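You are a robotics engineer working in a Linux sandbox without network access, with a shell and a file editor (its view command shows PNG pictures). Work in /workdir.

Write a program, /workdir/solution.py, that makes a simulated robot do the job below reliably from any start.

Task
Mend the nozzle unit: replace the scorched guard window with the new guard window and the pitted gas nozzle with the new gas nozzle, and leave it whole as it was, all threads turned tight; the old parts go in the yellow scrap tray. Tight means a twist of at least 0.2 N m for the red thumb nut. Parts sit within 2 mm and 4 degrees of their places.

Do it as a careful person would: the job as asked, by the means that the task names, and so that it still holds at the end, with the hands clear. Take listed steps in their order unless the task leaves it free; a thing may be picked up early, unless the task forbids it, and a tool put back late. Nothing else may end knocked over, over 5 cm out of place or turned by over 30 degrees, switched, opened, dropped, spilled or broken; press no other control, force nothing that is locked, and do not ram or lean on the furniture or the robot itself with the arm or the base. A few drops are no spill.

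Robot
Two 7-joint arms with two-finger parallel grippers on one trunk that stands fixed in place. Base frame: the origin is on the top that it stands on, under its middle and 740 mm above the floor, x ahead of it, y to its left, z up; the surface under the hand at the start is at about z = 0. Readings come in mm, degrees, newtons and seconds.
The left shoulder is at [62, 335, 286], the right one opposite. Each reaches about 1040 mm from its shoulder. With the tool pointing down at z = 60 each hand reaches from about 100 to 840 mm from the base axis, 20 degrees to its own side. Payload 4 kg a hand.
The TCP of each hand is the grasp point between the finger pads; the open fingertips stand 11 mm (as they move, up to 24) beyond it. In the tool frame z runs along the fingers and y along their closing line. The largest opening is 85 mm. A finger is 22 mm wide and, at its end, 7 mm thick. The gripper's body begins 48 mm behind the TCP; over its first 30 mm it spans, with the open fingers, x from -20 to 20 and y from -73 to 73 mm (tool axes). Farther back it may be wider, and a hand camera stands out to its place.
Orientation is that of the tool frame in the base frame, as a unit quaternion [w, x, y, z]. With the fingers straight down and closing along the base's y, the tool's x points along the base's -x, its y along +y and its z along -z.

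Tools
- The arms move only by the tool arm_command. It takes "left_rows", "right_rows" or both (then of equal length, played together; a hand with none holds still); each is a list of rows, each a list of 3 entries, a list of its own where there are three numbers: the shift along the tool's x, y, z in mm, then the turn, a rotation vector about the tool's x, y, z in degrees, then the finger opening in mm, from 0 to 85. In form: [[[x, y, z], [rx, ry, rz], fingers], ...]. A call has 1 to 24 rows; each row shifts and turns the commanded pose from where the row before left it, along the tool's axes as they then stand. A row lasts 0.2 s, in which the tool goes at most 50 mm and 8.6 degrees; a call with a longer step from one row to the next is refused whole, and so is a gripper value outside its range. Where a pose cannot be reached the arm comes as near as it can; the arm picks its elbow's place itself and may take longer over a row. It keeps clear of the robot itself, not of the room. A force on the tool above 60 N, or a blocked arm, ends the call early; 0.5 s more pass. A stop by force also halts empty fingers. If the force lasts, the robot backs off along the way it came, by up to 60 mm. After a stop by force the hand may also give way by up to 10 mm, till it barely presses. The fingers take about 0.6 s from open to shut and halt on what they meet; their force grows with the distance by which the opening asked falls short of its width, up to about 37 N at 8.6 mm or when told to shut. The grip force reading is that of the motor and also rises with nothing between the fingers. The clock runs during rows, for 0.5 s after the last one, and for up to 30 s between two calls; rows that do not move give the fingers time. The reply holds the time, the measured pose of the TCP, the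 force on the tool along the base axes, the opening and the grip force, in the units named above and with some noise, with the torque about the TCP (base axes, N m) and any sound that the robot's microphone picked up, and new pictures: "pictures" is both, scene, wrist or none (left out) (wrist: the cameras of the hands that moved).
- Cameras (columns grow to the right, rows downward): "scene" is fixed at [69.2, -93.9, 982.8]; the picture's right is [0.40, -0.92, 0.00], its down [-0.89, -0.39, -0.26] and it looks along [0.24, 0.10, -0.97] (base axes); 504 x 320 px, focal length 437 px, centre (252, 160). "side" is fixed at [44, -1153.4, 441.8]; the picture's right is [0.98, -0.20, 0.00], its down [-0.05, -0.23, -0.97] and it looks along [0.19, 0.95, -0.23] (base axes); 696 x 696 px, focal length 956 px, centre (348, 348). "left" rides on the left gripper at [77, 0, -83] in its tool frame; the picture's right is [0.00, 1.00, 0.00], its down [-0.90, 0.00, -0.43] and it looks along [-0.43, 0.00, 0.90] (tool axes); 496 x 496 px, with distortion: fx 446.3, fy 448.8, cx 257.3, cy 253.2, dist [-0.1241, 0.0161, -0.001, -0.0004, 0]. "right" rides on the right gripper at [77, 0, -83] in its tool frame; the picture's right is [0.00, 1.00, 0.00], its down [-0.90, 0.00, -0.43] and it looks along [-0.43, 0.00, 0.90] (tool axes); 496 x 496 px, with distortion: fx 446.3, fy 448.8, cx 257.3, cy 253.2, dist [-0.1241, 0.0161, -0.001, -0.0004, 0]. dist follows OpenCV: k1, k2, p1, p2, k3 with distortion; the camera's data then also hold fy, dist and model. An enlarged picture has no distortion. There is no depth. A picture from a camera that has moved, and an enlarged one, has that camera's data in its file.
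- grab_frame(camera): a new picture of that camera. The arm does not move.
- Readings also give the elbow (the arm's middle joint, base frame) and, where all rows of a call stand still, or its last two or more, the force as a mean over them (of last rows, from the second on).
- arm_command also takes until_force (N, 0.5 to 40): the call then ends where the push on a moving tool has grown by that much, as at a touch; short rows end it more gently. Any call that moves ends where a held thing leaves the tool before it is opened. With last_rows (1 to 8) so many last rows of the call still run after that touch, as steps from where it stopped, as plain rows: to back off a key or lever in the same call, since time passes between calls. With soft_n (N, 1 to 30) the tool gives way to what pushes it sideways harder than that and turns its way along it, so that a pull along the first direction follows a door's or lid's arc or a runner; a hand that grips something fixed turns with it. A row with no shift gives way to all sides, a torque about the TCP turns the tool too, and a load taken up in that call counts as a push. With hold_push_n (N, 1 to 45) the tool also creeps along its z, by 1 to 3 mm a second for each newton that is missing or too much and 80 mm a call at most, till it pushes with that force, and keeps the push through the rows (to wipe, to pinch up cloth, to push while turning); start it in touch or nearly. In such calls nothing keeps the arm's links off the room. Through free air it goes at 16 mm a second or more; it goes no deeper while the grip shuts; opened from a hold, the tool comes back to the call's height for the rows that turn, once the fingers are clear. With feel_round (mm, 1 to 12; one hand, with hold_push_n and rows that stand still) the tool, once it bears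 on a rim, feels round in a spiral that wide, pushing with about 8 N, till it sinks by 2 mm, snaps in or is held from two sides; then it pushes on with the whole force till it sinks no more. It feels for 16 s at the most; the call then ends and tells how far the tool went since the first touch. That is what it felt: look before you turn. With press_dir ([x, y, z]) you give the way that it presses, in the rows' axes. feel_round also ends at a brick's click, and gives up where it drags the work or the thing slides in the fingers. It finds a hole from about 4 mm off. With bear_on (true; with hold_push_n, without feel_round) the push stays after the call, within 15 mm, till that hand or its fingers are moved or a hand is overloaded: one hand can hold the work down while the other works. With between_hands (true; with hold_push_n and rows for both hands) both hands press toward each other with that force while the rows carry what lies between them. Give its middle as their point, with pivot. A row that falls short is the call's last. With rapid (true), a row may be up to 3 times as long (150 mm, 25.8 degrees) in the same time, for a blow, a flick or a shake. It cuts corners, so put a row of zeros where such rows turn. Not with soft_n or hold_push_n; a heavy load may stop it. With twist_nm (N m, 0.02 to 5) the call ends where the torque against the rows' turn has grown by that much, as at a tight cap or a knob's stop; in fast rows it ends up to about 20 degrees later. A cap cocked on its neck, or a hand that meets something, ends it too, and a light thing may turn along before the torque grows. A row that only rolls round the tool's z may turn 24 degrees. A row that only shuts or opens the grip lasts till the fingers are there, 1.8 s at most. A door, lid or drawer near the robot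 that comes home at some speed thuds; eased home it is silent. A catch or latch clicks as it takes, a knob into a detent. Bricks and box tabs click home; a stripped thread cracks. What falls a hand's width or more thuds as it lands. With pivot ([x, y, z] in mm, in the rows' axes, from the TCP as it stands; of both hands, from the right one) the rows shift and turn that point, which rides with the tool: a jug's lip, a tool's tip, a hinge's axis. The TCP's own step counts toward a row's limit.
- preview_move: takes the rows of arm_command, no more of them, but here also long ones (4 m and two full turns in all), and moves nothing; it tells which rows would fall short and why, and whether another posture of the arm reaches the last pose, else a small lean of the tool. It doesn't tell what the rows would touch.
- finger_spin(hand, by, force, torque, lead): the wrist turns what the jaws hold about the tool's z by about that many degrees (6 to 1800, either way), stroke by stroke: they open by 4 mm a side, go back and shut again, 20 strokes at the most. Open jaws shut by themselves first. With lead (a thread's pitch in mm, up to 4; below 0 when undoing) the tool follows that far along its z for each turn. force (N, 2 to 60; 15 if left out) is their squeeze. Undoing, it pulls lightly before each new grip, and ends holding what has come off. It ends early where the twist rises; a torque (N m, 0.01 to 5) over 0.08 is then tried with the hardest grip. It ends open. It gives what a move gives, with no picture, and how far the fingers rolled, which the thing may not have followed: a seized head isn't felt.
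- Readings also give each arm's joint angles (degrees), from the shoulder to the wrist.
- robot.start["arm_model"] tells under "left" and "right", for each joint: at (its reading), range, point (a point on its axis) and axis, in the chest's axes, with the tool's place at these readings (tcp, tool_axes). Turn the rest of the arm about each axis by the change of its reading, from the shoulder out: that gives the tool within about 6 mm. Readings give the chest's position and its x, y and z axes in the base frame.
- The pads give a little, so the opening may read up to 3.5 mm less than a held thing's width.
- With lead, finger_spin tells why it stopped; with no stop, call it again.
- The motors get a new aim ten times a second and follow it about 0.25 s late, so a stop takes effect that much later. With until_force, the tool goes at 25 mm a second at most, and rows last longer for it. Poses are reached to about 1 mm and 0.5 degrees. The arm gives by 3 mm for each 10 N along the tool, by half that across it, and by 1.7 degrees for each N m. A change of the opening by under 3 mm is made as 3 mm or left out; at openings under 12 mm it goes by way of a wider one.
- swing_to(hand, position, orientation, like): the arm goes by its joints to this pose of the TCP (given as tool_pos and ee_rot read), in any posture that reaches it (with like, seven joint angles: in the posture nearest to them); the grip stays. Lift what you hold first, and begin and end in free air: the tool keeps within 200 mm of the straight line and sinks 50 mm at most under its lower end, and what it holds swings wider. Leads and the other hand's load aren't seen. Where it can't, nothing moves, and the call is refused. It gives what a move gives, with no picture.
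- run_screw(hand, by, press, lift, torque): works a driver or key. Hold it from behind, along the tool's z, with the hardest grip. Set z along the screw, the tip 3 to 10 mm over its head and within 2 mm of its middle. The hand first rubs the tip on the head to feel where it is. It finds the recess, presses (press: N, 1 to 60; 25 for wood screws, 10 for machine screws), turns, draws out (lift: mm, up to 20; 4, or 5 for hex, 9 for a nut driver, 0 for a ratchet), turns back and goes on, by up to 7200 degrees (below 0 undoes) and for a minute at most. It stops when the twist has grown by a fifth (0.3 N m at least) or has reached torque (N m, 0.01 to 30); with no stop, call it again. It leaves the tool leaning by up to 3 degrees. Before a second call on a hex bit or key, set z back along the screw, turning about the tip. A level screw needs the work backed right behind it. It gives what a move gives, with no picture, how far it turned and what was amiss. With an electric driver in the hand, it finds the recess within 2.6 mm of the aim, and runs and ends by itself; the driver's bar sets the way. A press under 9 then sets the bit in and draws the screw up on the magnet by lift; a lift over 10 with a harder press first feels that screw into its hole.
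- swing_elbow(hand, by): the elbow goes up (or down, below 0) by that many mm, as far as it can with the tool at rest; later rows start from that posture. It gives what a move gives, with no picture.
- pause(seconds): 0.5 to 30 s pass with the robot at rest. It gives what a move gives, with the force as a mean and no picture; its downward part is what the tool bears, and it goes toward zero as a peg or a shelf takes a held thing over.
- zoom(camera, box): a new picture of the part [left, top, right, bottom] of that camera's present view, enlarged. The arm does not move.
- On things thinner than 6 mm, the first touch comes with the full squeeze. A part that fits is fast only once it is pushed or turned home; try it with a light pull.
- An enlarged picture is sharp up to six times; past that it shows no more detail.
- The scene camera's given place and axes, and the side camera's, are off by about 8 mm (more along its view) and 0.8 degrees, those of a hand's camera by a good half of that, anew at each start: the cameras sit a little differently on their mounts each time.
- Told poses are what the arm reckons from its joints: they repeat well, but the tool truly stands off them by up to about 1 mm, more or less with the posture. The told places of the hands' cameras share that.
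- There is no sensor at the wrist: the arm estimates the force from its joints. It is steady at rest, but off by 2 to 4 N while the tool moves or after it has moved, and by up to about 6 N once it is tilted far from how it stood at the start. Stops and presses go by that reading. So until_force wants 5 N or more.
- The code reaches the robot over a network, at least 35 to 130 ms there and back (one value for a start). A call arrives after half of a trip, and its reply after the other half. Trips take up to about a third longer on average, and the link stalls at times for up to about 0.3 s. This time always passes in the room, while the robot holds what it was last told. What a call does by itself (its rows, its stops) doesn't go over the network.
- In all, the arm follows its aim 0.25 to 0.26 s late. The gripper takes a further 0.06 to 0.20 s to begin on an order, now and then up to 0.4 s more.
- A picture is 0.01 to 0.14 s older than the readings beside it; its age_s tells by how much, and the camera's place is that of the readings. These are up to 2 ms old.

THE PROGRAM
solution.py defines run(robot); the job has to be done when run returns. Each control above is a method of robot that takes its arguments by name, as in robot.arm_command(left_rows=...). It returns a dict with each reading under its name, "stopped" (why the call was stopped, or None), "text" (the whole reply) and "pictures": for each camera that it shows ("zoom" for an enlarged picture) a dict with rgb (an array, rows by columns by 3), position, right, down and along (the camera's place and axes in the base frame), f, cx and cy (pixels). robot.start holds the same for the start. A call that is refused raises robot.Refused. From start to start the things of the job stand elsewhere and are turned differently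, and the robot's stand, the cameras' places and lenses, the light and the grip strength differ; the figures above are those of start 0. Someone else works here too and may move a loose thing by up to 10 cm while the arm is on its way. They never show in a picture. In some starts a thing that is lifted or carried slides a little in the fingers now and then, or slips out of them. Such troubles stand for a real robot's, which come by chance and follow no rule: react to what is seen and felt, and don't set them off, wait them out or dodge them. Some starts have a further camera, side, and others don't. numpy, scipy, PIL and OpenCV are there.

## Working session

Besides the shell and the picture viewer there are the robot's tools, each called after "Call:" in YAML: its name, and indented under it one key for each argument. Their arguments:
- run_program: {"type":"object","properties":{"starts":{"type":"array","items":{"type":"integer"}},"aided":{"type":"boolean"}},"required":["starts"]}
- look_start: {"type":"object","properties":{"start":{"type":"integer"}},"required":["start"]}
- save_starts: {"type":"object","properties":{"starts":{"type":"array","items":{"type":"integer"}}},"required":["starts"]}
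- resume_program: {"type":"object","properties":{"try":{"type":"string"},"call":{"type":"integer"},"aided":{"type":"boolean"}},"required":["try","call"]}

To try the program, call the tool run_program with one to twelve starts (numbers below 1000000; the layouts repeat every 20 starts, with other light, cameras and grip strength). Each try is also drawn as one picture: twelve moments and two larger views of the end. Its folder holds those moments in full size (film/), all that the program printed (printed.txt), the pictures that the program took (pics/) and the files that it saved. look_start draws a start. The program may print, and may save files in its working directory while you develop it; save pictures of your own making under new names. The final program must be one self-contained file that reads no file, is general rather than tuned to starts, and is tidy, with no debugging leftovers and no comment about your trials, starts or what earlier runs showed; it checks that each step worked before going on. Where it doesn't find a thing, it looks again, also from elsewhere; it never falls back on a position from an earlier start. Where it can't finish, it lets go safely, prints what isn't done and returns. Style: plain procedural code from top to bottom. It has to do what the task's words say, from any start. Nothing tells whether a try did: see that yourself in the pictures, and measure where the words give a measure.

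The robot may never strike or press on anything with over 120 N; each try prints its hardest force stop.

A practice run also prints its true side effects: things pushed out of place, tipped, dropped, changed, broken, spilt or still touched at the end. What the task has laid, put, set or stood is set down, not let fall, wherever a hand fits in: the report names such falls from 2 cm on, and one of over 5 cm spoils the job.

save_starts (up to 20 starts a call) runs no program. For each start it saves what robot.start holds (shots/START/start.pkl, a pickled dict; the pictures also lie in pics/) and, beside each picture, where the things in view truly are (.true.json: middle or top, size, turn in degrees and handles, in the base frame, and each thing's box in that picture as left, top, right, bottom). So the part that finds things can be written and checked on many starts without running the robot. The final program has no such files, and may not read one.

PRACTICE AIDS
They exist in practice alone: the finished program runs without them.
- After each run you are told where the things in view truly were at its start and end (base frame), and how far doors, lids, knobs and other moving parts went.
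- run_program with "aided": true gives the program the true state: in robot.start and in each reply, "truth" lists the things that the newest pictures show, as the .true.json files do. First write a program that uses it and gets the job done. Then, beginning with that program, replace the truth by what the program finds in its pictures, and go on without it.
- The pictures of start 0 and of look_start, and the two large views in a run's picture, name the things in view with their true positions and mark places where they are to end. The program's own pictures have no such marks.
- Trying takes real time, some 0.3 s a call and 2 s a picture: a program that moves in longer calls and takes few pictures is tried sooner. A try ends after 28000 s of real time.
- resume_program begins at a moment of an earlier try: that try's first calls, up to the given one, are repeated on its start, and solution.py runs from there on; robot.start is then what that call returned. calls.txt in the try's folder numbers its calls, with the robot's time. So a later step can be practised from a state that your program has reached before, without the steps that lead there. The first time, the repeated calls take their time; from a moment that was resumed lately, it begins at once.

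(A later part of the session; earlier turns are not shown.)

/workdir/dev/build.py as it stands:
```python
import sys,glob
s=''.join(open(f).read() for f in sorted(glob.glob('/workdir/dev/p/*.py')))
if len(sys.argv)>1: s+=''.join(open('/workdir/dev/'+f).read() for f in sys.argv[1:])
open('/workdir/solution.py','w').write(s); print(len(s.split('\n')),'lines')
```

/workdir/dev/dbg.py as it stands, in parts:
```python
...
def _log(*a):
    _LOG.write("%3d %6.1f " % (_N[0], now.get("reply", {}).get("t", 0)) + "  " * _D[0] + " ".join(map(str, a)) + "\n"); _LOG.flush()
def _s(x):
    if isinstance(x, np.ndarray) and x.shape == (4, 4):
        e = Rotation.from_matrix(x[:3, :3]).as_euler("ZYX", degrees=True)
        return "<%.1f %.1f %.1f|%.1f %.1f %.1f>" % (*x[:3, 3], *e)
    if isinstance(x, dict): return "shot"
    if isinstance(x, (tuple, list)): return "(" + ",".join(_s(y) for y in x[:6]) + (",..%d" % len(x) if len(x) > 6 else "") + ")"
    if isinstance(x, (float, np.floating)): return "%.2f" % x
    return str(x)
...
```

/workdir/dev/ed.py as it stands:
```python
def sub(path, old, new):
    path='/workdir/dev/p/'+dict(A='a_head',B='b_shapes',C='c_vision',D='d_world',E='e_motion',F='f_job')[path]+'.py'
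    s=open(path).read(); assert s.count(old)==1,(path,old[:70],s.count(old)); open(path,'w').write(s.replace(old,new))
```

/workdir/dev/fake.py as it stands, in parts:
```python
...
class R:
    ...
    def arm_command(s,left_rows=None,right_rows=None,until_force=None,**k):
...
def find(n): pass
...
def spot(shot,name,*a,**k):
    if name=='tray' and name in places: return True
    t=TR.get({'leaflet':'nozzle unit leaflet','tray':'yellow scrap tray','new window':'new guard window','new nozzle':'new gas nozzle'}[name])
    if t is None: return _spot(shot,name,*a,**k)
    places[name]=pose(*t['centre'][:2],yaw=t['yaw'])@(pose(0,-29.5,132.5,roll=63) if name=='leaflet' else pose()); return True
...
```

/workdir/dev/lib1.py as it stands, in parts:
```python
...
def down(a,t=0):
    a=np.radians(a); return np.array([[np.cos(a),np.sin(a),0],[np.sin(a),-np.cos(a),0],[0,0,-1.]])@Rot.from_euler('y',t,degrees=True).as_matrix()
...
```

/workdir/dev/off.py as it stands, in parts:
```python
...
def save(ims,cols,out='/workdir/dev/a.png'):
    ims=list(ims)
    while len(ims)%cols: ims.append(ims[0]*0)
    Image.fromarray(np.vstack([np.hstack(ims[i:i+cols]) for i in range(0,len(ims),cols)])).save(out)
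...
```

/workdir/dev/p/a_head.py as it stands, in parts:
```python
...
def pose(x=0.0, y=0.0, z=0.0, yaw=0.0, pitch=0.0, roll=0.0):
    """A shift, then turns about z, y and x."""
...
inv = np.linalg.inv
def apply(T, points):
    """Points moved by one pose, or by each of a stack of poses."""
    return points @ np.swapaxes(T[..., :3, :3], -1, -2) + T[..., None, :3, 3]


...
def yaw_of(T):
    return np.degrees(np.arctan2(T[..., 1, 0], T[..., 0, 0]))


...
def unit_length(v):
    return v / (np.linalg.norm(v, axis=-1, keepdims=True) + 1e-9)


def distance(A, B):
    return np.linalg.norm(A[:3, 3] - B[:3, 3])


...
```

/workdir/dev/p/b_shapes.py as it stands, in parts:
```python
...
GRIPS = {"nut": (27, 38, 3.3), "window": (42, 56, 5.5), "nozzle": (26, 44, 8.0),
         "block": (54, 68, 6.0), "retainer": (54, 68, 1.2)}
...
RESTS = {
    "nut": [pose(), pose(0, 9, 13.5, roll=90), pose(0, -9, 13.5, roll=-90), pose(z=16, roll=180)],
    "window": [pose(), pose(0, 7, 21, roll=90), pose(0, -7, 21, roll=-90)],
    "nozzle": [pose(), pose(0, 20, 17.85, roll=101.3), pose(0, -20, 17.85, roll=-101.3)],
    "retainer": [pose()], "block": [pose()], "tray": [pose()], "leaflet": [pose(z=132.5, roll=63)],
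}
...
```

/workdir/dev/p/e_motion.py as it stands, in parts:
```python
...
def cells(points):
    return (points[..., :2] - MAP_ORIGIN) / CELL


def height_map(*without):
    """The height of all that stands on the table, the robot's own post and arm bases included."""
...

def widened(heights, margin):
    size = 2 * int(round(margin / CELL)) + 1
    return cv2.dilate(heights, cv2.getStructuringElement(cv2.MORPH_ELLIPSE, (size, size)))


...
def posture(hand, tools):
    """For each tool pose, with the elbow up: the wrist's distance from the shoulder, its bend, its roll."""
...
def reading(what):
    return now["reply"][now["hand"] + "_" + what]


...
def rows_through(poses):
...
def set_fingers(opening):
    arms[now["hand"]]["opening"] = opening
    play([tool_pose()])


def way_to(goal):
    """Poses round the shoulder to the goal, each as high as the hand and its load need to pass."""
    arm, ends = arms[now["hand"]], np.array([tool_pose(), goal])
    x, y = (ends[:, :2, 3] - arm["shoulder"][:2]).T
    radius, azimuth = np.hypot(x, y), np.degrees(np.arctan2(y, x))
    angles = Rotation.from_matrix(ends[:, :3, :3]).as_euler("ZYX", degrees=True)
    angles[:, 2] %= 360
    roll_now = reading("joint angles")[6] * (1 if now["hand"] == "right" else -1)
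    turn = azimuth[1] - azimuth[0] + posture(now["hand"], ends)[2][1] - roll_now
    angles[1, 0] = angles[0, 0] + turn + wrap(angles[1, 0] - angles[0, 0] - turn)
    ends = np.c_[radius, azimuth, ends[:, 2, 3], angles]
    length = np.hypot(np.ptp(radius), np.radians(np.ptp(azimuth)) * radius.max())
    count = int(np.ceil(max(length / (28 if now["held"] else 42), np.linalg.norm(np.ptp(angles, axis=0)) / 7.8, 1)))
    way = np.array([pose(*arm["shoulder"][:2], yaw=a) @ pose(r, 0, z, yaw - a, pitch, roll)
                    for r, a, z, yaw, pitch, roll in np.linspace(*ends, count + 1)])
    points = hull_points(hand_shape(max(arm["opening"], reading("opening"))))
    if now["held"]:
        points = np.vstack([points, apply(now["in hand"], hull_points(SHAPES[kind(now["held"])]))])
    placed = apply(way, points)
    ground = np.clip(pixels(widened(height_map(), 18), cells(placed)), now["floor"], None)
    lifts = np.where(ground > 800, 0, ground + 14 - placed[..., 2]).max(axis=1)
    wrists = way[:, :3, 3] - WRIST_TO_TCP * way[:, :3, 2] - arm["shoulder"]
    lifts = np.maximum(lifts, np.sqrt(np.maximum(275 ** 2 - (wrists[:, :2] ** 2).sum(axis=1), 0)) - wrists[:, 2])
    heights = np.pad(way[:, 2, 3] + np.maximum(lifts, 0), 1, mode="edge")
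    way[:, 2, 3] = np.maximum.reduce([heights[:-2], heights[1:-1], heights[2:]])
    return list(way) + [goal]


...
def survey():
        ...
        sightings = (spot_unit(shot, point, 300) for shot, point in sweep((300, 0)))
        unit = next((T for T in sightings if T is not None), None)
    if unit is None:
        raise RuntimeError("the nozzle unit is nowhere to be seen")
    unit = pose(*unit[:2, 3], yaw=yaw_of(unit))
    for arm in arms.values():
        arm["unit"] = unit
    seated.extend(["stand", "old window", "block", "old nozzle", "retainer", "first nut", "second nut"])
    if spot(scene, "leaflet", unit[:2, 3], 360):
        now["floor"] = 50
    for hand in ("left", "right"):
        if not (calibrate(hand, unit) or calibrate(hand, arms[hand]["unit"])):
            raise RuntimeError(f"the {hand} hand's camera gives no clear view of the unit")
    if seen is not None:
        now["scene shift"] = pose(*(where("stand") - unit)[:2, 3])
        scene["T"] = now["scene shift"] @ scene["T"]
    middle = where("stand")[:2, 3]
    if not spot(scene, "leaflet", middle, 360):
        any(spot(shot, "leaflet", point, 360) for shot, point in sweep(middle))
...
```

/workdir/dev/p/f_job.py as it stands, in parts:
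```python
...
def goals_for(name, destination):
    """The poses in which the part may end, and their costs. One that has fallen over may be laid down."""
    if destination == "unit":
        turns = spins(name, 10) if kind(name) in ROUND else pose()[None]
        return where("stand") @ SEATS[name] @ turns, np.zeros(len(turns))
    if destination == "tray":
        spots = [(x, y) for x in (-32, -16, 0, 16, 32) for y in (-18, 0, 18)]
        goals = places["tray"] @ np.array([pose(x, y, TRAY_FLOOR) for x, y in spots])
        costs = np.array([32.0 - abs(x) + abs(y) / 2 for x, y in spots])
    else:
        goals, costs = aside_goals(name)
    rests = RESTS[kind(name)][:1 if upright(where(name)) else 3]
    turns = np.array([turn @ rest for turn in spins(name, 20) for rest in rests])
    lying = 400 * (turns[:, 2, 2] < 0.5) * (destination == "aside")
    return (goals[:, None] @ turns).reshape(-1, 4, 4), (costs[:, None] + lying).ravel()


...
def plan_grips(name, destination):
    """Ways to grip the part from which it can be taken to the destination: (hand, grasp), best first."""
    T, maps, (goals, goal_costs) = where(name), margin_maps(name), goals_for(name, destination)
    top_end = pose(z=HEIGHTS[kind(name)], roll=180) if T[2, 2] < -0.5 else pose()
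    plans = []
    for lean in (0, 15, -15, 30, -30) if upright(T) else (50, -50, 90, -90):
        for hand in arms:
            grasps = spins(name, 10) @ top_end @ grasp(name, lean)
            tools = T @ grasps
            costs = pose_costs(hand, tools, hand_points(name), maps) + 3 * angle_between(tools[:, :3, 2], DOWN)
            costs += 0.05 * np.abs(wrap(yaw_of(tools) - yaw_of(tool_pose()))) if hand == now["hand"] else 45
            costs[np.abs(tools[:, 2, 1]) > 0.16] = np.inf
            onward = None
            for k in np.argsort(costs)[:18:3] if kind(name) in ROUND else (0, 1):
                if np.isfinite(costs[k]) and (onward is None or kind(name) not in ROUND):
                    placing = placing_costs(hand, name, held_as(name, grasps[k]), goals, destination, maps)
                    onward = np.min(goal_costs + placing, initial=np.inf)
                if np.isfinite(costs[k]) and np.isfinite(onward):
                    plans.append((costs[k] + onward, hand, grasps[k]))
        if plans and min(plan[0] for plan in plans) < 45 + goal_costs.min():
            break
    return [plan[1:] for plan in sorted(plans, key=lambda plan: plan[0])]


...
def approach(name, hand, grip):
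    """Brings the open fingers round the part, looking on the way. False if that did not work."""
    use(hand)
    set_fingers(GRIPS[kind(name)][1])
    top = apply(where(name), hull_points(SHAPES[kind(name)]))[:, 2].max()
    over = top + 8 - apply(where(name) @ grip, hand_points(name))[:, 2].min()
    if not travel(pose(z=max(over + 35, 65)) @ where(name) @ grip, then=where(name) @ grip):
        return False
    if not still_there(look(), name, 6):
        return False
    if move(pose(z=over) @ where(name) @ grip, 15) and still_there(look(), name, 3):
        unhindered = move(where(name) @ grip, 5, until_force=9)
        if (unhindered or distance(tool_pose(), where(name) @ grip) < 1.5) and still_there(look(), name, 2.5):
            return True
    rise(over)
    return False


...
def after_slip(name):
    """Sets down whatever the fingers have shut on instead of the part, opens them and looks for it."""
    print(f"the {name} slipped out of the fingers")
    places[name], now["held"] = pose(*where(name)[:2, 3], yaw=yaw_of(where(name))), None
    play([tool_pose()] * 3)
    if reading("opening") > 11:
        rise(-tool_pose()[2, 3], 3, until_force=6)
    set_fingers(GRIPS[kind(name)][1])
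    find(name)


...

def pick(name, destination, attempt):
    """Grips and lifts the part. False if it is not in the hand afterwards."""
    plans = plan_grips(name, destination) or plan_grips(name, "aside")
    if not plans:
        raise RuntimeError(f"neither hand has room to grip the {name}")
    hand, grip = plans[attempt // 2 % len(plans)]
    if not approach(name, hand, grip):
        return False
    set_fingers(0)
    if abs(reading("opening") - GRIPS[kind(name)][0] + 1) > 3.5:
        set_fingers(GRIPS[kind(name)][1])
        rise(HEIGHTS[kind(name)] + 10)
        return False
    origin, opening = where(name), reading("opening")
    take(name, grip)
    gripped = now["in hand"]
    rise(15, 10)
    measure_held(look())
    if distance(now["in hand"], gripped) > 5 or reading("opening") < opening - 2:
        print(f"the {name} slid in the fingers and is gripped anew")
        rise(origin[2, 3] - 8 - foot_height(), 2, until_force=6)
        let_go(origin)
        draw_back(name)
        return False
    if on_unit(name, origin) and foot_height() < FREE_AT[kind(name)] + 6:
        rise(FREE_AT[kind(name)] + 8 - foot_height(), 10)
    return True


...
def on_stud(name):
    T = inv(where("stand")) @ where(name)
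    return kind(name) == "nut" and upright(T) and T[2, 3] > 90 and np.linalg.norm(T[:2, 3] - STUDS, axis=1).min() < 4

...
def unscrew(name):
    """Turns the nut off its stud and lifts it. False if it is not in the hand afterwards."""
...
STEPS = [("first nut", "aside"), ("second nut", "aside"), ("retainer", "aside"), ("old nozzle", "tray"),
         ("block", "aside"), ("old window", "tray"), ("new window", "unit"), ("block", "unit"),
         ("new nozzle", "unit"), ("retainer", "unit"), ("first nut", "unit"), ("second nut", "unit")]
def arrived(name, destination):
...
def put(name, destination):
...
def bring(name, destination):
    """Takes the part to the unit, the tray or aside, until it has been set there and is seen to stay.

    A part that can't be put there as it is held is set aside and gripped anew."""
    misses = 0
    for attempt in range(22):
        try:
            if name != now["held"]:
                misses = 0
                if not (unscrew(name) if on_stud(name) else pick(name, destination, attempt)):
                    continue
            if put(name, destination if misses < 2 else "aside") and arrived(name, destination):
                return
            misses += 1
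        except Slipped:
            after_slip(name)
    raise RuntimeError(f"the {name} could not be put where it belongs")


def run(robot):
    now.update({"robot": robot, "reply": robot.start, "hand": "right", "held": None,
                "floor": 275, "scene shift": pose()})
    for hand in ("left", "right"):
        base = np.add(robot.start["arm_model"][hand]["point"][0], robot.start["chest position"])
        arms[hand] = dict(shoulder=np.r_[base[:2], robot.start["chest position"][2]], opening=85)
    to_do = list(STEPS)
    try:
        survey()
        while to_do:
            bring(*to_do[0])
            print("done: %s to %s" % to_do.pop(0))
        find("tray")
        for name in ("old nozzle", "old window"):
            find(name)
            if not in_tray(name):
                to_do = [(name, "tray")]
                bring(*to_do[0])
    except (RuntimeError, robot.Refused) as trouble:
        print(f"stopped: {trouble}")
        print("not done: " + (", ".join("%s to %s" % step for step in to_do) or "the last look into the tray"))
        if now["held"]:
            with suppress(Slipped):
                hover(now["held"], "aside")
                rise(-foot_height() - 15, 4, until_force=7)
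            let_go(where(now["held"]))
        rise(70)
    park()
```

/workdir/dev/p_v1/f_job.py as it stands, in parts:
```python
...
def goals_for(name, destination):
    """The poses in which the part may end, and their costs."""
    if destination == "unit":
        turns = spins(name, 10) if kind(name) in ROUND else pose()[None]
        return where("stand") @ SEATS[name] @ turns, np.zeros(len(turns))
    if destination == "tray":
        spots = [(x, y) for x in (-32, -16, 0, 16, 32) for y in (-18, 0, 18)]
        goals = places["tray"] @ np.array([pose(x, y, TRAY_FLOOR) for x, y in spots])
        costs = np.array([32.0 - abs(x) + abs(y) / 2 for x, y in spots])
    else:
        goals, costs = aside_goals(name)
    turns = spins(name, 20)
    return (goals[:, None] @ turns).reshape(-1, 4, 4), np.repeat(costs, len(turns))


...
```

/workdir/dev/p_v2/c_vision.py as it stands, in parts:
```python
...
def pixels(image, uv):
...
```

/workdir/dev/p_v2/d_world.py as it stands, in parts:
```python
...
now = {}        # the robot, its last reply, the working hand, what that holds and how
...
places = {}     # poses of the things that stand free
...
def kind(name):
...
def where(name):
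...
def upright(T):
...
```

View /workdir/dev/a.png

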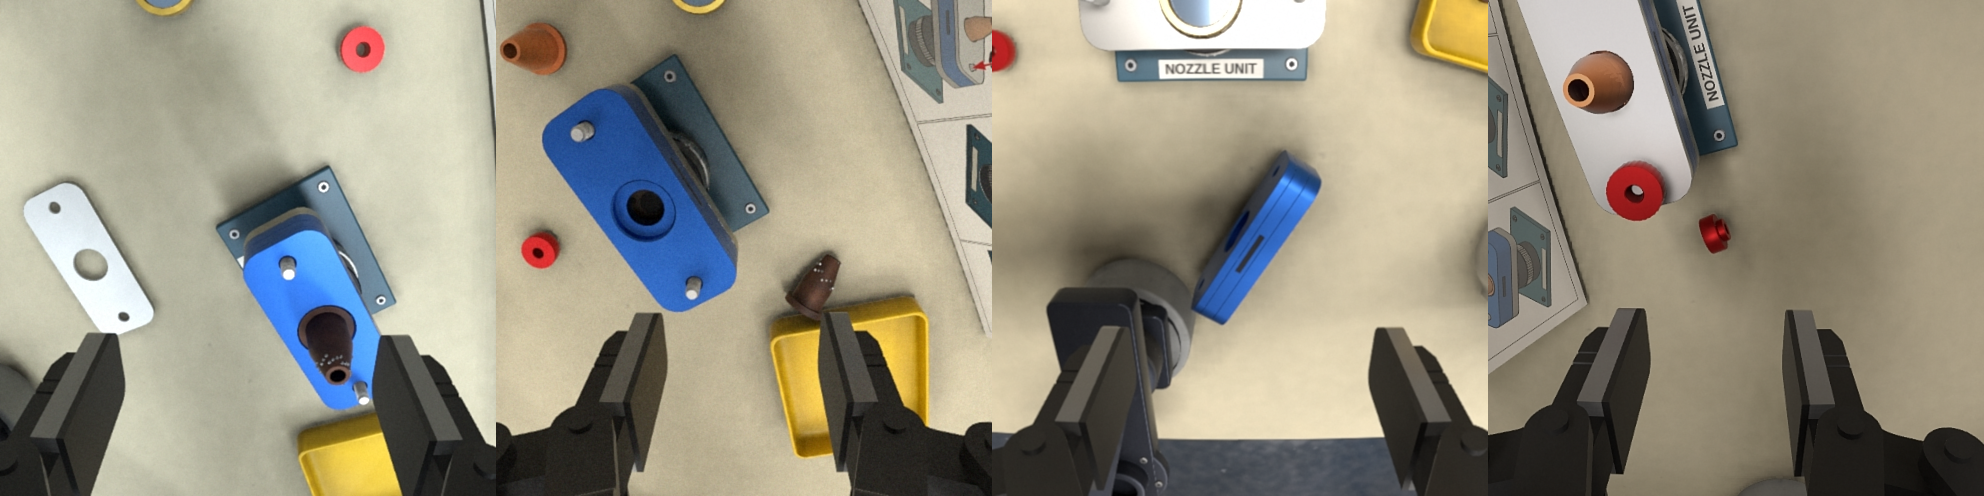

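```bash
cd /workdir; cat > /tmp/e.py <<'EOF'
exec(open('/workdir/dev/ed.py').read())
sub('E','''def widened(heights, margin):''','''def unmapped_heights(points):
    """How high things that aren't on the map may stand: low round the unit, tall behind the leaflet and far out."""
    tall = np.ones(points.shape[:-1], bool)
    if "leaflet" in places:
        easel = pose(*places["leaflet"][:2, 3], yaw=yaw_of(places["leaflet"]))
        tall = apply(inv(easel), points)[..., 1] > 50
        tall |= np.linalg.norm(points[..., :2] - where("stand")[:2, 3], axis=-1) > 520
    return np.where(tall, 280.0, 50.0)


def widened(heights, margin):''')
sub('E','''    ground = np.clip(pixels(widened(height_map(), 18), cells(placed)), now["floor"], None)''',
'''    ground = np.maximum(pixels(widened(height_map(), 18), cells(placed)), unmapped_heights(placed))''')
sub('E','''    if spot(scene, "leaflet", unit[:2, 3], 360):
        now["floor"] = 50
''','''    spot(scene, "leaflet", unit[:2, 3], 360)
''')
sub('E','''    now["floor"] = 50
''','')
sub('F','''    now.update({"robot": robot, "reply": robot.start, "hand": "right", "held": None,
                "floor": 275, "scene shift": pose()})''','''    now.update({"robot": robot, "reply": robot.start, "hand": "right", "held": None, "scene shift": pose()})''')
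sub('F','''    misses = 0
    for attempt in range(22):
        try:
            if name != now["held"]:
                misses = 0
                if not (unscrew(name) if on_stud(name) else pick(name, destination, attempt)):
                    continue
            if put(name, destination if misses < 2 else "aside") and arrived(name, destination):
                return
            misses += 1
        except Slipped:
            after_slip(name)
''','''    misses = 0
    for _ in range(16):
        try:
            if not (unscrew(name) if on_stud(name) else pick(name, destination, misses)):
                misses += 1
                continue
            misses = 0
            for place in [destination] * 2 + ["aside"] * 3:
                if now["held"] and put(name, place) and arrived(name, destination):
                    return
        except Slipped:
            after_slip(name)
        if now["held"]:
            break
''')
sub('F','''def pick(name, destination, attempt):''','''def pick(name, destination, misses):''')
sub('F','''plans[attempt // 2 % len(plans)]''','''plans[misses // 2 % len(plans)]''')
sub('F','''    set_fingers(GRIPS[kind(name)][1])
    find(name)
''','''    set_fingers(GRIPS[kind(name)][1])
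    fell_at = places[name]
    find(name)
    for other in [other for other in places if other not in (name, "leaflet")]:
        if min(distance(places[other], fell_at), distance(places[other], where(name))) < 130:
            find(other)
''')
sub('F','''    """Sets down whatever the fingers have shut on instead of the part, opens them and looks for it."""''',
'''    """Lets go of whatever the fingers have shut on instead, and looks for the part and for all it may have hit."""''')
sub('F','''costs[np.abs(tools[:, 2, 1]) > 0.16] = np.inf''','''costs[np.abs(tools[:, 2, 1]) > 0.36] = np.inf''')
sub('F','''    """The poses in which the part may end, and their costs. One that has fallen over may be laid down."""''',
'''    """The poses in which the part may end, and their costs. One that stands on its head is laid down first."""''')
sub('F','''    rests = RESTS[kind(name)][:1 if upright(where(name)) else 3]
''','''    may_lie = where(name)[2, 2] < (0.5 if destination == "tray" else -0.5)
    rests = RESTS[kind(name)][:3 if may_lie else 1]
''')
sub('F','''    lying = 400 * (turns[:, 2, 2] < 0.5) * (destination == "aside")
    return (goals[:, None] @ turns).reshape(-1, 4, 4), (costs[:, None] + lying).ravel()''',
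'''    return (goals[:, None] @ turns).reshape(-1, 4, 4), np.repeat(costs, len(turns))''')
EOF
python3 /tmp/e.py; cat dev/fake.py
```

```text
import sys,pickle,json,glob,time
exec(''.join(open(f).read() for f in sorted(glob.glob('/workdir/dev/p/*.py'))))
np.set_printoptions(precision=0,suppress=True,linewidth=200)
class R:
    class Refused(Exception): pass
    def __init__(s,st):
        s.start=st; s.r=dict(st,stopped=None); s.t=0; s.calls=0; s.pics=0; s.T={}
        for h in('left','right'):
            q=st[h+'_ee_rot']; T=pose(*st[h+'_tool_pos']); T[:3,:3]=Rotation.from_quat([*q[1:],q[0]]).as_matrix(); s.T[h]=T
    def preview_move(s,**k): return dict(text='every row is in reach')
    def finger_spin(s,**k): return dict(s.r,stopped="twist")
    def swing_elbow(s,**k): return s.r
    def swing_to(s,**k): return s.r
    def arm_command(s,left_rows=None,right_rows=None,until_force=None,**k):
        h='left' if left_rows else 'right'; rows=left_rows or right_rows; s.calls+=1; s.t+=0.7; stop=None
        assert len(rows)<=24
        for p,r,o in rows:
            assert np.linalg.norm(p)<=50 and (np.linalg.norm(r)<=8.6 or (r[0]==0==r[1] and abs(r[2])<=24)),(p,r)
            D=pose(*p); D[:3,:3]=Rotation.from_rotvec(r,degrees=True).as_matrix(); s.T[h]=s.T[h]@D; s.t+=0.2
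            d,b,ro=posture(h,s.T[h][None])
            if not(250<d[0]<730 and b[0]<116 and abs(ro[0])<172): print('     !! reach',h,s.T[h][:3,3],d,b,ro)
        T=s.T[h]; j=list(s.r[h+'_joint angles']); j[6]=posture(h,T[None])[2][0]*(1 if h=='right' else -1)
        s.r=dict(s.r); s.r.update({h+'_tool_pos':T[:3,3].copy(),h+'_ee_rot':np.roll(Rotation.from_matrix(T[:3,:3]).as_quat(),1),h+'_joint angles':j,h+'_opening':max(o,W[0]),h+'_wrist_torque':[0,0,.3]})
        return s.r
W=[26]
def look(): now['robot'].pics+=1; return dict(tool=tool_pose())
def still_there(sh,n,s): return True
def measure_held(s): return True
def remeasure_unit(s): pass
def back_in_seat(s,n):
    if places[n][2,3]<50: return False
    del places[n]; seated.append(n); return True
def find(n): pass
def on_thread():
    C[0]+=1; return now['held'] is not None or C[0]%4!=0
C=[0]
_ap=approach
def approach(name,hand,grip):
    W[0]=GRIPS[kind(name)][0]-1; C[0]=0; r=_ap(name,hand,grip); T=tool_pose(); e=Rotation.from_matrix(T[:3,:3]).as_euler('ZYX',degrees=True)
    OUT.append(f"{name[:5]}{name[-3:]} {hand[0].upper()} {e[0]:.0f}/{e[1]:.0f}"); return r
_lg=let_go
def let_go(G):
    n=now['held']; T=tool_pose(); _lg(G)
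    OUT[-1]+=f">{places[n][0,3]:.0f},{places[n][1,3]:.0f} {yaw_of(T):.0f}"
def calibrate(hand,g):
    use(hand); views,costs=views_of(hand,[*g[:2,3],70],225); rolls=posture(hand,views)[2]
    for roll in sorted((-115, 0, 115), key=lambda roll: roll * (1 if hand == "left" else -1)):
        k=np.argmin(np.abs(rolls-roll)+1e3*np.isinf(costs)); travel(views[k])
        if abs(rolls[k]-roll)>15: print('   calib roll',hand,roll,rolls[k])
    return True
def look_at_scene():
    park(); p=now['robot'].start['pictures']['scene']; return make_shot(p,camera_pose(p))
def spot_unit(*a): t=TR['nozzle retainer']; return pose(*t['centre'][:2],yaw=t['yaw'])
_spot=spot
def spot(shot,name,*a,**k):
    if name=='tray' and name in places: return True
    t=TR.get({'leaflet':'nozzle unit leaflet','tray':'yellow scrap tray','new window':'new guard window','new nozzle':'new gas nozzle'}[name])
    if t is None: return _spot(shot,name,*a,**k)
    places[name]=pose(*t['centre'][:2],yaw=t['yaw'])@(pose(0,-29.5,132.5,roll=63) if name=='leaflet' else pose()); return True
_lo=lower_onto
def lower_onto(g): move(g@inv(now['in hand'])); return True
import builtins
def print(*a):
    if not str(a[0]).startswith('done'): builtins.print(*a)
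for i in map(int,sys.argv[1:]):
    st=pickle.load(open(f'/workdir/shots/{i}/start.pkl','rb')); TR={}; OUT=[]
    for f in sorted(glob.glob(f'/workdir/shots/{i}/pics/*.true.json')):
        for t in json.load(open(f))['things']:
            if 'centre' in t: TR[t['name']]=t
    now.clear(); arms.clear(); places.clear(); seated.clear(); r=R(st); t0=time.time(); run(r)
    print(i,f't={r.t:.0f} calls={r.calls} pics={r.pics} cpu={time.time()-t0:.0f}',' | '.join(OUT))
```

```bash
cd /workdir; (python3 dev/fake.py 0 1 2 3 4 5 6 7 8 9 > /tmp/f1.txt 2>&1 &) ; python3 dev/fake.py 10 11 12 13 14 15 16 17 18 19 > /tmp/f2.txt 2>&1; sleep 8; cat /tmp/f1.txt /tmp/f2.txt | cut -c1-130 | uniq | head -60
```

```text
0 t=517 calls=262 pics=70 cpu=4 firstnut R -82/0>160,55 170 | seconnut R -91/0>185,130 170 | retainer R 90/0>210,255 30 | old nzle
     !! reach left [456. 296. 349.] [545.] [83.] [-175.]
1 t=489 calls=254 pics=70 cpu=4 firstnut R -84/0>185,80 170 | seconnut R -92/-0>185,180 170 | retainer R 90/0>210,-70 120 | old nz
2 t=551 calls=267 pics=70 cpu=4 firstnut R -79/0>185,80 170 | seconnut R -90/0>185,180 170 | retainer R 90/0>310,230 150 | old nzl
3 t=538 calls=265 pics=70 cpu=5 firstnut R -99/0>470,-140 30 | seconnut R -106/0>570,-140 70 | retainer R -0/0>395,-215 -30 | old 
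4 t=492 calls=255 pics=70 cpu=4 firstnut R -87/0>185,30 150 | seconnut R -97/0>235,105 150 | retainer R 90/-0>260,230 30 | old nzl
5 t=517 calls=258 pics=70 cpu=4 firstnut R -79/0>160,55 170 | seconnut R -86/0>210,180 170 | retainer R 90/0>410,-145 -30 | old nz
     !! reach right [ 450. -304.  341.] [535.] [81.] [176.]
6 t=511 calls=260 pics=70 cpu=4 firstnut R -91/0>460,80 130 | seconnut R -103/0>210,-70 150 | retainer R 90/-0>185,130 60 | old nz
7 t=527 calls=264 pics=70 cpu=4 firstnut R -67/0>160,180 150 | seconnut R -72/0>85,155 170 | retainer R 90/-0>435,-195 -0 | old nz
8 t=511 calls=259 pics=70 cpu=4 firstnut R -87/0>210,55 150 | seconnut R -97/0>260,155 150 | retainer R 90/0>160,180 60 | old nzle
9 t=520 calls=259 pics=70 cpu=4 firstnut R -74/0>160,55 170 | seconnut R -79/0>335,-20 150 | retainer R 90/0>185,255 30 | old nzle
10 t=493 calls=255 pics=70 cpu=4 firstnut R -87/0>210,55 150 | seconnut R -97/-0>435,105 150 | retainer R 90/0>210,155 -0 | old nz
11 t=518 calls=261 pics=70 cpu=5 firstnut R -87/0>210,55 150 | seconnut R -97/0>210,-45 150 | retainer R 90/0>160,180 60 | old nzl
12 t=516 calls=261 pics=70 cpu=4 firstnut R -87/0>210,55 150 | seconnut R -97/0>410,-170 90 | retainer R 90/0>160,155 30 | old nzl
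13 t=493 calls=255 pics=70 cpu=5 firstnut R -87/0>335,130 130 | seconnut R -97/0>235,130 170 | retainer R 90/0>160,205 60 | old nz
14 t=549 calls=269 pics=70 cpu=5 firstnut R -82/0>285,130 130 | seconnut R -91/0>160,105 170 | retainer L -90/-0>185,-170 -30 | ol
     !! reach right [453. 190. 305.] [730.] [110.] [76.]
15 t=522 calls=261 pics=70 cpu=5 firstnut R -79/0>160,30 150 | seconnut R -86/-0>210,255 110 | retainer R 90/0>110,155 90 | old nz
16 t=580 calls=271 pics=70 cpu=6 firstnut R -84/0>235,30 130 | seconnut R -98/0>235,130 170 | retainer L -90/0>110,-145 -90 | old 
17 t=521 calls=261 pics=70 cpu=4 firstnut R -87/0>210,55 150 | seconnut R -97/0>260,155 150 | retainer R 90/0>160,180 60 | old nzl
18 t=489 calls=255 pics=70 cpu=4 firstnut R -87/-0>210,30 150 | seconnut R -97/0>335,130 130 | retainer R 90/-0>185,130 30 | old n
19 t=521 calls=262 pics=70 cpu=4 firstnut R -82/0>260,155 150 | seconnut R -91/0>185,105 170 | retainer R 90/0>160,205 30 | old nz
```

```bash
cd /workdir; grep -E "^15 " /tmp/f2.txt; grep -E "spot shot (leaflet|tray)" runs/011_start15/log.txt | cut -c1-110 | head -3; cp -r dev/p /tmp/p_new; python3 - <<'EOF'
from PIL import Image
ims=[Image.open(f'/workdir/shots/{k}/pics/000_scene.png').convert('RGB') for k in (15,7,3)]
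o=Image.new('RGB',(504*3,320))
for i,m in enumerate(ims): o.paste(m,(i*504,0))
o.save('/workdir/dev/a.png')
EOF
```

```text
15 t=522 calls=261 pics=70 cpu=5 firstnut R -79/0>160,30 150 | seconnut R -86/-0>210,255 110 | retainer R 90/0>110,155 90 | old nzle R 90/0>275,-154 94 | blockock R 90/0>260,330 150 | old wdow L -50/0>291,-216 -66 | new wdow L -68/0>285,30 -60 | blockock L -30/15>285,30 -90 | new nzle R 75/-0>285,30 70 | retainer R 90/0>285,30 90 | firstnut R 50/-0>285,82 -79 | seconnut R 60/-0>285,-22 -86
  9   17.7   spot shot leaflet ->  True <523.2 -73.5 132.5|-80.3 0.0 63.0> cpu 1.2
 32   63.6   spot shot leaflet ->  True <530.6 -55.3 132.5|-80.3 0.0 63.0> cpu 0.9
 32   63.6   spot shot tray ->  True <279.7 -184.1 -0.0|-75.9 0.0 -0.0>ERR [-3.3  0.9 -0. ] yaw 0.1 tilt 0 cpu
```

View /workdir/dev/a.png

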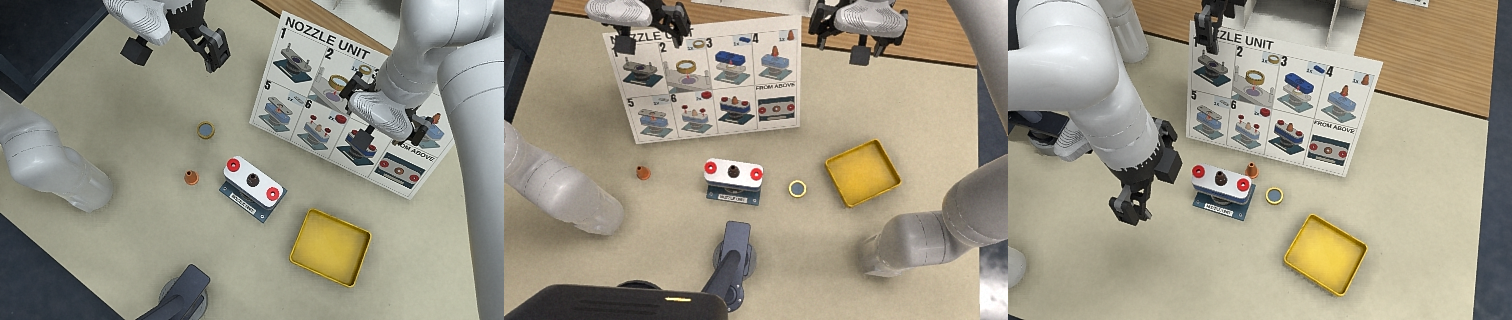

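```bash
cd /workdir; cat > /tmp/e.py <<'EOF'
exec(open('/workdir/dev/ed.py').read())
sub('E','''    way[:, 2, 3] = np.maximum.reduce([heights[:-2], heights[1:-1], heights[2:]])
''','''    way[:, 2, 3] = np.maximum.reduce([heights[:-2], heights[1:-1], heights[2:]])
    way[:, :2, 3] -= unit_length(wrists[:, :2]) * np.maximum(posture(now["hand"], way)[0] - 705, 0)[:, None] * 1.1
''')
EOF
python3 /tmp/e.py; python3 dev/fake.py 15 | cut -c1-100
cat > dev/inj.py <<'EOF'

# ================= fault injection (development only): opens the fingers on the way, to exercise the recovery
_RNG = []; _PLAN = {}
_play = play; _bring = bring
def bring(name, destination):
    if not _RNG: _RNG.append(np.random.default_rng(int(abs(where("stand")[0, 3] * 1000))))
    _PLAN.clear()
    if _RNG[0].random() < _P.get(kind(name), 0): _PLAN["share"] = _RNG[0].uniform(0.05, 1)
    return _bring(name, destination)
_travel = travel
def travel(goal, then=None):
    _PLAN["on"] = bool(now["held"])
    try: return _travel(goal, then)
    finally: _PLAN["on"] = False
def play(poses, **options):
    if _PLAN.get("on") and "share" in _PLAN and now["held"]:
        k = max(1, int(min(len(poses), 21) * _PLAN.pop("share"))); h = now["hand"]; z = [0, 0, 0]
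        rows = rows_through(poses[:k + 2]) + [[z, z, 0]]
        for row in rows[k - 1:]: row[2] = min(reading("opening") + 8, 85)
        now["robot"].arm_command(**{h + "_rows": rows})
        _log("PRINT INJECT", now["held"], _s(poses[k - 1] @ now["in hand"]))
        now["robot"].arm_command(**{h + "_rows": [[z, z, 0]]})
        raise Slipped
    return _play(poses, **options)
EOF
cat > dev/inj_r.py <<'EOF'
_P = dict(retainer=1)
STEPS[2:] = [("retainer", "aside"), ("retainer", "unit")] * 3
_find = find
def find(name):
    if len([1 for l in open("log.txt") if "PRINT done" in l]) >= len(STEPS): raise RuntimeError("end of test")
    _find(name)
EOF
python3 dev/build.py dbg.py inj.py inj_r.py
```

```text
15 t=522 calls=261 pics=70 cpu=4 firstnut R -79/0>160,30 150 | seconnut R -86/-0>210,255 110 | retai
1477 lines
```

Call:
run_program:
  starts: [4,5,6,7,8,9,12,13]
  aided: true

```text
start 4: the program ran to its end; ended at 361 s after 209 calls; force stops 0; side effects: none; picture: runs/013_start4/film.png
truly, at the start (base frame, mm): new guard window middle [345.0, 113.0, 7.0], turned -11.0 degrees; cross jet block middle [335.0, -20.0, 79.0], turned -90.0 degrees; new gas nozzle middle [150.0, 144.0, 24.0], turned 16.0 degrees; nozzle retainer middle [335.0, -20.0, 95.0], turned -90.0 degrees; red thumb nut middle [335.0, 32.0, 106.0], turned -90.0 degrees; red thumb nut middle [335.0, -72.0, 106.0], turned -90.0 degrees; pitted gas nozzle middle [335.0, -20.0, 110.0], turned -90.0 degrees; yellow scrap tray top [298.0, -289.0, 4.0], turned -83.0 degrees; nozzle unit leaflet middle [610.0, -67.0, 133.0], turned -98.0 degrees; yellow scrap tray middle [298.0, -289.0, 15.0], turned -83.0 degrees
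truly, at the end (base frame, mm): new guard window middle [345.0, 113.0, 7.0], turned -11.0 degrees; cross jet block middle [335.0, -20.0, 79.0], turned -90.0 degrees; new gas nozzle middle [150.0, 144.0, 24.0], turned 16.0 degrees; nozzle retainer middle [314.0, 136.0, 11.0], turned -131.0 degrees; red thumb nut middle [461.0, 79.0, 8.0], turned 13.0 degrees; red thumb nut middle [211.0, 54.0, 8.0], turned 34.0 degrees; pitted gas nozzle middle [335.0, -20.0, 110.0], turned -91.0 degrees; yellow scrap tray top [298.0, -289.0, 4.0], turned -83.0 degrees
[149] the retainer slipped out of the fingers
[194] the retainer slipped out of the fingers
[205] stopped: neither hand has room to grip the retainer
[205] not done: retainer to unit, retainer to aside, retainer to unit, retainer to aside, retainer to unit
t=361 calls=209 cpu=25

start 5: the program ran to its end; ended at 182 s after 87 calls; force stops 0; side effects: none; picture: runs/013_start5/film.png
truly, at the start (base frame, mm): new guard window middle [335.0, 150.0, 7.0], turned 33.0 degrees; cross jet block middle [285.0, 30.0, 79.0], turned -90.0 degrees; new gas nozzle middle [291.0, 226.0, 24.0], turned -91.0 degrees; nozzle retainer middle [285.0, 30.0, 95.0], turned -90.0 degrees; red thumb nut middle [285.0, 82.0, 106.0], turned -90.0 degrees; red thumb nut middle [285.0, -22.0, 106.0], turned -90.0 degrees; pitted gas nozzle middle [285.0, 30.0, 110.0], turned -90.0 degrees; yellow scrap tray top [157.0, -138.0, 4.0], turned -96.0 degrees; nozzle unit leaflet middle [541.0, 145.0, 133.0], turned -92.0 degrees; yellow scrap tray middle [157.0, -138.0, 15.0], turned -96.0 degrees
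truly, at the end (base frame, mm): new guard window middle [335.0, 150.0, 7.0], turned 33.0 degrees; cross jet block middle [285.0, 30.0, 79.0], turned -90.0 degrees; new gas nozzle middle [291.0, 226.0, 24.0], turned -91.0 degrees; nozzle retainer middle [285.0, 30.0, 95.0], turned -90.0 degrees; red thumb nut middle [285.0, 82.0, 106.0], turned -90.0 degrees; red thumb nut middle [152.0, 64.0, 8.0], turned -55.0 degrees; pitted gas nozzle middle [285.0, 30.0, 110.0], turned -90.0 degrees; yellow scrap tray top [157.0, -138.0, 4.0], turned -96.0 degrees
[77] the first nut slipped out of the fingers
[82] stopped: neither hand has room to grip the first nut
[82] not done: first nut to aside, second nut to aside, retainer to aside, retainer to unit, retainer to aside, retainer to unit, retainer to aside, retainer to unit
t=182 calls=87 cpu=10

start 6: the program ran to its end; ended at 500 s after 331 calls; force stops 0; side effects: none; picture: runs/013_start6/film.png
truly, at the start (base frame, mm): new guard window middle [256.0, 34.0, 7.0], turned -14.0 degrees; cross jet block middle [335.0, -70.0, 79.0], turned -90.0 degrees; new gas nozzle middle [343.0, 127.0, 24.0], turned -34.0 degrees; nozzle retainer middle [335.0, -70.0, 95.0], turned -90.0 degrees; red thumb nut middle [335.0, -18.0, 106.0], turned -90.0 degrees; red thumb nut middle [335.0, -122.0, 106.0], turned -90.0 degrees; pitted gas nozzle middle [335.0, -70.0, 110.0], turned -90.0 degrees; yellow scrap tray top [316.0, -293.0, 4.0], turned -94.0 degrees; nozzle unit leaflet middle [628.0, -173.0, 133.0], turned -92.0 degrees; yellow scrap tray middle [316.0, -293.0, 15.0], turned -94.0 degrees
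truly, at the end (base frame, mm): new guard window middle [241.0, 33.0, 7.0], turned 27.0 degrees; cross jet block middle [335.0, -70.0, 79.0], turned -90.0 degrees; new gas nozzle middle [343.0, 127.0, 24.0], turned -34.0 degrees; nozzle retainer middle [269.0, 63.0, 11.0], turned -37.0 degrees; red thumb nut middle [461.0, 30.0, 8.0], turned 11.0 degrees; red thumb nut middle [460.0, -194.0, 8.0], turned 2.0 degrees; pitted gas nozzle middle [335.0, -70.0, 110.0], turned -90.0 degrees; yellow scrap tray top [316.0, -293.0, 4.0], turned -94.0 degrees
[150] the retainer slipped out of the fingers
[326] stopped: the retainer could not be put where it belongs
[326] not done: retainer to aside, retainer to unit, retainer to aside, retainer to unit, retainer to aside, retainer to unit
t=500 calls=331 cpu=61

start 7: the program ran to its end; ended at 307 s after 163 calls; force stops 0; side effects: none; picture: runs/013_start7/film.png
truly, at the start (base frame, mm): new guard window middle [191.0, -124.0, 7.0], turned 13.0 degrees; cross jet block middle [185.0, 30.0, 79.0], turned -90.0 degrees; new gas nozzle middle [177.0, 260.0, 24.0], turned -86.0 degrees; nozzle retainer middle [185.0, 30.0, 95.0], turned -90.0 degrees; red thumb nut middle [185.0, 82.0, 106.0], turned -90.0 degrees; red thumb nut middle [185.0, -22.0, 106.0], turned -90.0 degrees; pitted gas nozzle middle [185.0, 30.0, 110.0], turned -90.0 degrees; yellow scrap tray top [252.0, -277.0, 4.0], turned -57.0 degrees; nozzle unit leaflet middle [396.0, 117.0, 133.0], turned -75.0 degrees; yellow scrap tray middle [252.0, -277.0, 15.0], turned -57.0 degrees
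truly, at the end (base frame, mm): new guard window middle [191.0, -124.0, 7.0], turned 13.0 degrees; cross jet block middle [185.0, 30.0, 79.0], turned -90.0 degrees; new gas nozzle middle [177.0, 260.0, 24.0], turned -86.0 degrees; nozzle retainer middle [266.0, -11.0, 3.0], turned -95.0 degrees; red thumb nut middle [285.0, -97.0, 8.0], turned -31.0 degrees; red thumb nut middle [161.0, 179.0, 8.0], turned 12.0 degrees; pitted gas nozzle middle [185.0, 30.0, 110.0], turned -90.0 degrees; yellow scrap tray top [252.0, -277.0, 4.0], turned -57.0 degrees
[151] the retainer slipped out of the fingers
[159] stopped: neither hand has room to grip the retainer
[159] not done: retainer to aside, retainer to unit, retainer to aside, retainer to unit, retainer to aside, retainer to unit
t=307 calls=163 cpu=14

start 8: the program ran to its end; ended at 176 s after 88 calls; force stops 0; side effects: none; picture: runs/013_start8/film.png
truly, at the start (base frame, mm): new guard window middle [430.0, 274.0, 7.0], turned 99.0 degrees; cross jet block middle [335.0, -20.0, 79.0], turned -90.0 degrees; new gas nozzle middle [421.0, 190.0, 24.0], turned -23.0 degrees; nozzle retainer middle [335.0, -20.0, 95.0], turned -90.0 degrees; red thumb nut middle [335.0, 32.0, 106.0], turned -90.0 degrees; red thumb nut middle [335.0, -72.0, 106.0], turned -90.0 degrees; pitted gas nozzle middle [335.0, -20.0, 110.0], turned -90.0 degrees; yellow scrap tray top [380.0, -331.0, 4.0], turned -72.0 degrees; nozzle unit leaflet middle [599.0, -123.0, 133.0], turned -88.0 degrees; yellow scrap tray middle [380.0, -331.0, 15.0], turned -72.0 degrees
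truly, at the end (base frame, mm): new guard window middle [430.0, 274.0, 7.0], turned 99.0 degrees; cross jet block middle [335.0, -20.0, 79.0], turned -90.0 degrees; new gas nozzle middle [421.0, 190.0, 24.0], turned -23.0 degrees; nozzle retainer middle [335.0, -20.0, 95.0], turned -90.0 degrees; red thumb nut middle [180.0, 33.0, 8.0], turned -143.0 degrees; red thumb nut middle [335.0, -72.0, 106.0], turned -90.0 degrees; pitted gas nozzle middle [335.0, -20.0, 110.0], turned -90.0 degrees; yellow scrap tray top [380.0, -331.0, 4.0], turned -72.0 degrees
[78] the first nut slipped out of the fingers
[83] stopped: neither hand has room to grip the first nut
[83] not done: first nut to aside, second nut to aside, retainer to aside, retainer to unit, retainer to aside, retainer to unit, retainer to aside, retainer to unit
t=176 calls=88 cpu=11

start 9: the program ran to its end; ended at 367 s after 185 calls; force stops 0; side effects: none; picture: runs/013_start9/film.png
truly, at the start (base frame, mm): new guard window middle [386.0, 108.0, 7.0], turned 110.0 degrees; cross jet block middle [285.0, 130.0, 79.0], turned -90.0 degrees; new gas nozzle middle [207.0, 133.0, 24.0], turned 128.0 degrees; nozzle retainer middle [285.0, 130.0, 95.0], turned -90.0 degrees; red thumb nut middle [285.0, 182.0, 106.0], turned -90.0 degrees; red thumb nut middle [285.0, 78.0, 106.0], turned -90.0 degrees; pitted gas nozzle middle [285.0, 130.0, 110.0], turned -90.0 degrees; yellow scrap tray top [219.0, -173.0, 4.0], turned -89.0 degrees; nozzle unit leaflet middle [550.0, 196.0, 133.0], turned -91.0 degrees
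truly, at the end (base frame, mm): new guard window middle [386.0, 108.0, 7.0], turned 110.0 degrees; cross jet block middle [285.0, 130.0, 79.0], turned -90.0 degrees; new gas nozzle middle [203.0, 133.0, 24.0], turned 129.0 degrees; nozzle retainer middle [201.0, 183.0, 26.0], turned -66.0 degrees; red thumb nut middle [335.0, -20.0, 8.0], turned 13.0 degrees; red thumb nut middle [160.0, 56.0, 8.0], turned 39.0 degrees; pitted gas nozzle middle [285.0, 130.0, 110.0], turned -90.0 degrees; yellow scrap tray top [219.0, -173.0, 4.0], turned -89.0 degrees
[148] the retainer slipped out of the fingers
[181] stopped: neither hand has room to grip the retainer
[181] not done: retainer to aside, retainer to unit, retainer to aside, retainer to unit, retainer to aside, retainer to unit
t=367 calls=185 cpu=24

start 12: the program ran to its end; ended at 372 s after 209 calls; force stops 0; side effects: none; picture: runs/013_start12/film.png
truly, at the start (base frame, mm): new guard window middle [304.0, 87.0, 7.0], turned 147.0 degrees; cross jet block middle [335.0, -20.0, 79.0], turned -90.0 degrees; new gas nozzle middle [267.0, 271.0, 24.0], turned 33.0 degrees; nozzle retainer middle [335.0, -20.0, 95.0], turned -90.0 degrees; red thumb nut middle [335.0, 32.0, 106.0], turned -90.0 degrees; red thumb nut middle [335.0, -72.0, 106.0], turned -90.0 degrees; pitted gas nozzle middle [335.0, -20.0, 110.0], turned -90.0 degrees; yellow scrap tray top [237.0, -243.0, 4.0], turned -61.0 degrees; nozzle unit leaflet middle [593.0, -17.0, 133.0], turned -82.0 degrees; yellow scrap tray middle [237.0, -243.0, 15.0], turned -61.0 degrees
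truly, at the end (base frame, mm): new guard window middle [304.0, 87.0, 7.0], turned 147.0 degrees; cross jet block middle [335.0, -20.0, 79.0], turned -90.0 degrees; new gas nozzle middle [267.0, 271.0, 24.0], turned 33.0 degrees; nozzle retainer middle [243.0, 71.0, 3.0], turned -113.0 degrees; red thumb nut middle [210.0, -21.0, 8.0], turned 26.0 degrees; red thumb nut middle [435.0, -145.0, 8.0], turned -4.0 degrees; pitted gas nozzle middle [335.0, -20.0, 110.0], turned -90.0 degrees; yellow scrap tray top [237.0, -243.0, 4.0], turned -61.0 degrees
[149] the retainer slipped out of the fingers
[193] the retainer slipped out of the fingers
[204] stopped: neither hand has room to grip the retainer
[204] not done: retainer to unit, retainer to aside, retainer to unit, retainer to aside, retainer to unit
t=372 calls=209 cpu=26

start 13: the program ran to its end; ended at 685 s after 471 calls; force stops 0; side effects: none; picture: runs/013_start13/film.png
truly, at the start (base frame, mm): new guard window middle [373.0, 220.0, 7.0], turned -35.0 degrees; cross jet block middle [335.0, -20.0, 79.0], turned -90.0 degrees; new gas nozzle middle [176.0, 5.0, 24.0], turned 25.0 degrees; nozzle retainer middle [335.0, -20.0, 95.0], turned -90.0 degrees; red thumb nut middle [335.0, 32.0, 106.0], turned -90.0 degrees; red thumb nut middle [335.0, -72.0, 106.0], turned -90.0 degrees; pitted gas nozzle middle [335.0, -20.0, 110.0], turned -90.0 degrees; yellow scrap tray top [311.0, -257.0, 4.0], turned -78.0 degrees; nozzle unit leaflet middle [564.0, -130.0, 133.0], turned -91.0 degrees; yellow scrap tray middle [311.0, -257.0, 15.0], turned -78.0 degrees
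truly, at the end (base frame, mm): new guard window middle [373.0, 220.0, 7.0], turned -35.0 degrees; cross jet block middle [335.0, -20.0, 79.0], turned -90.0 degrees; new gas nozzle middle [96.0, 21.0, 13.0], turned 75.0 degrees; nozzle retainer middle [265.0, 54.0, 7.0], turned -99.0 degrees; red thumb nut middle [287.0, 159.0, 8.0], turned -165.0 degrees; red thumb nut middle [227.0, 97.0, 8.0], turned 70.0 degrees; pitted gas nozzle middle [335.0, -20.0, 110.0], turned -90.0 degrees; yellow scrap tray top [311.0, -257.0, 4.0], turned -78.0 degrees
[150] the retainer slipped out of the fingers
[191] the retainer slipped out of the fingers
[236] the retainer slipped out of the fingers
[278] the retainer slipped out of the fingers
[323] the retainer slipped out of the fingers
[455] the retainer slipped out of the fingers
[466] stopped: neither hand has room to grip the retainer
[466] not done: retainer to unit
t=685 calls=471 cpu=74
```

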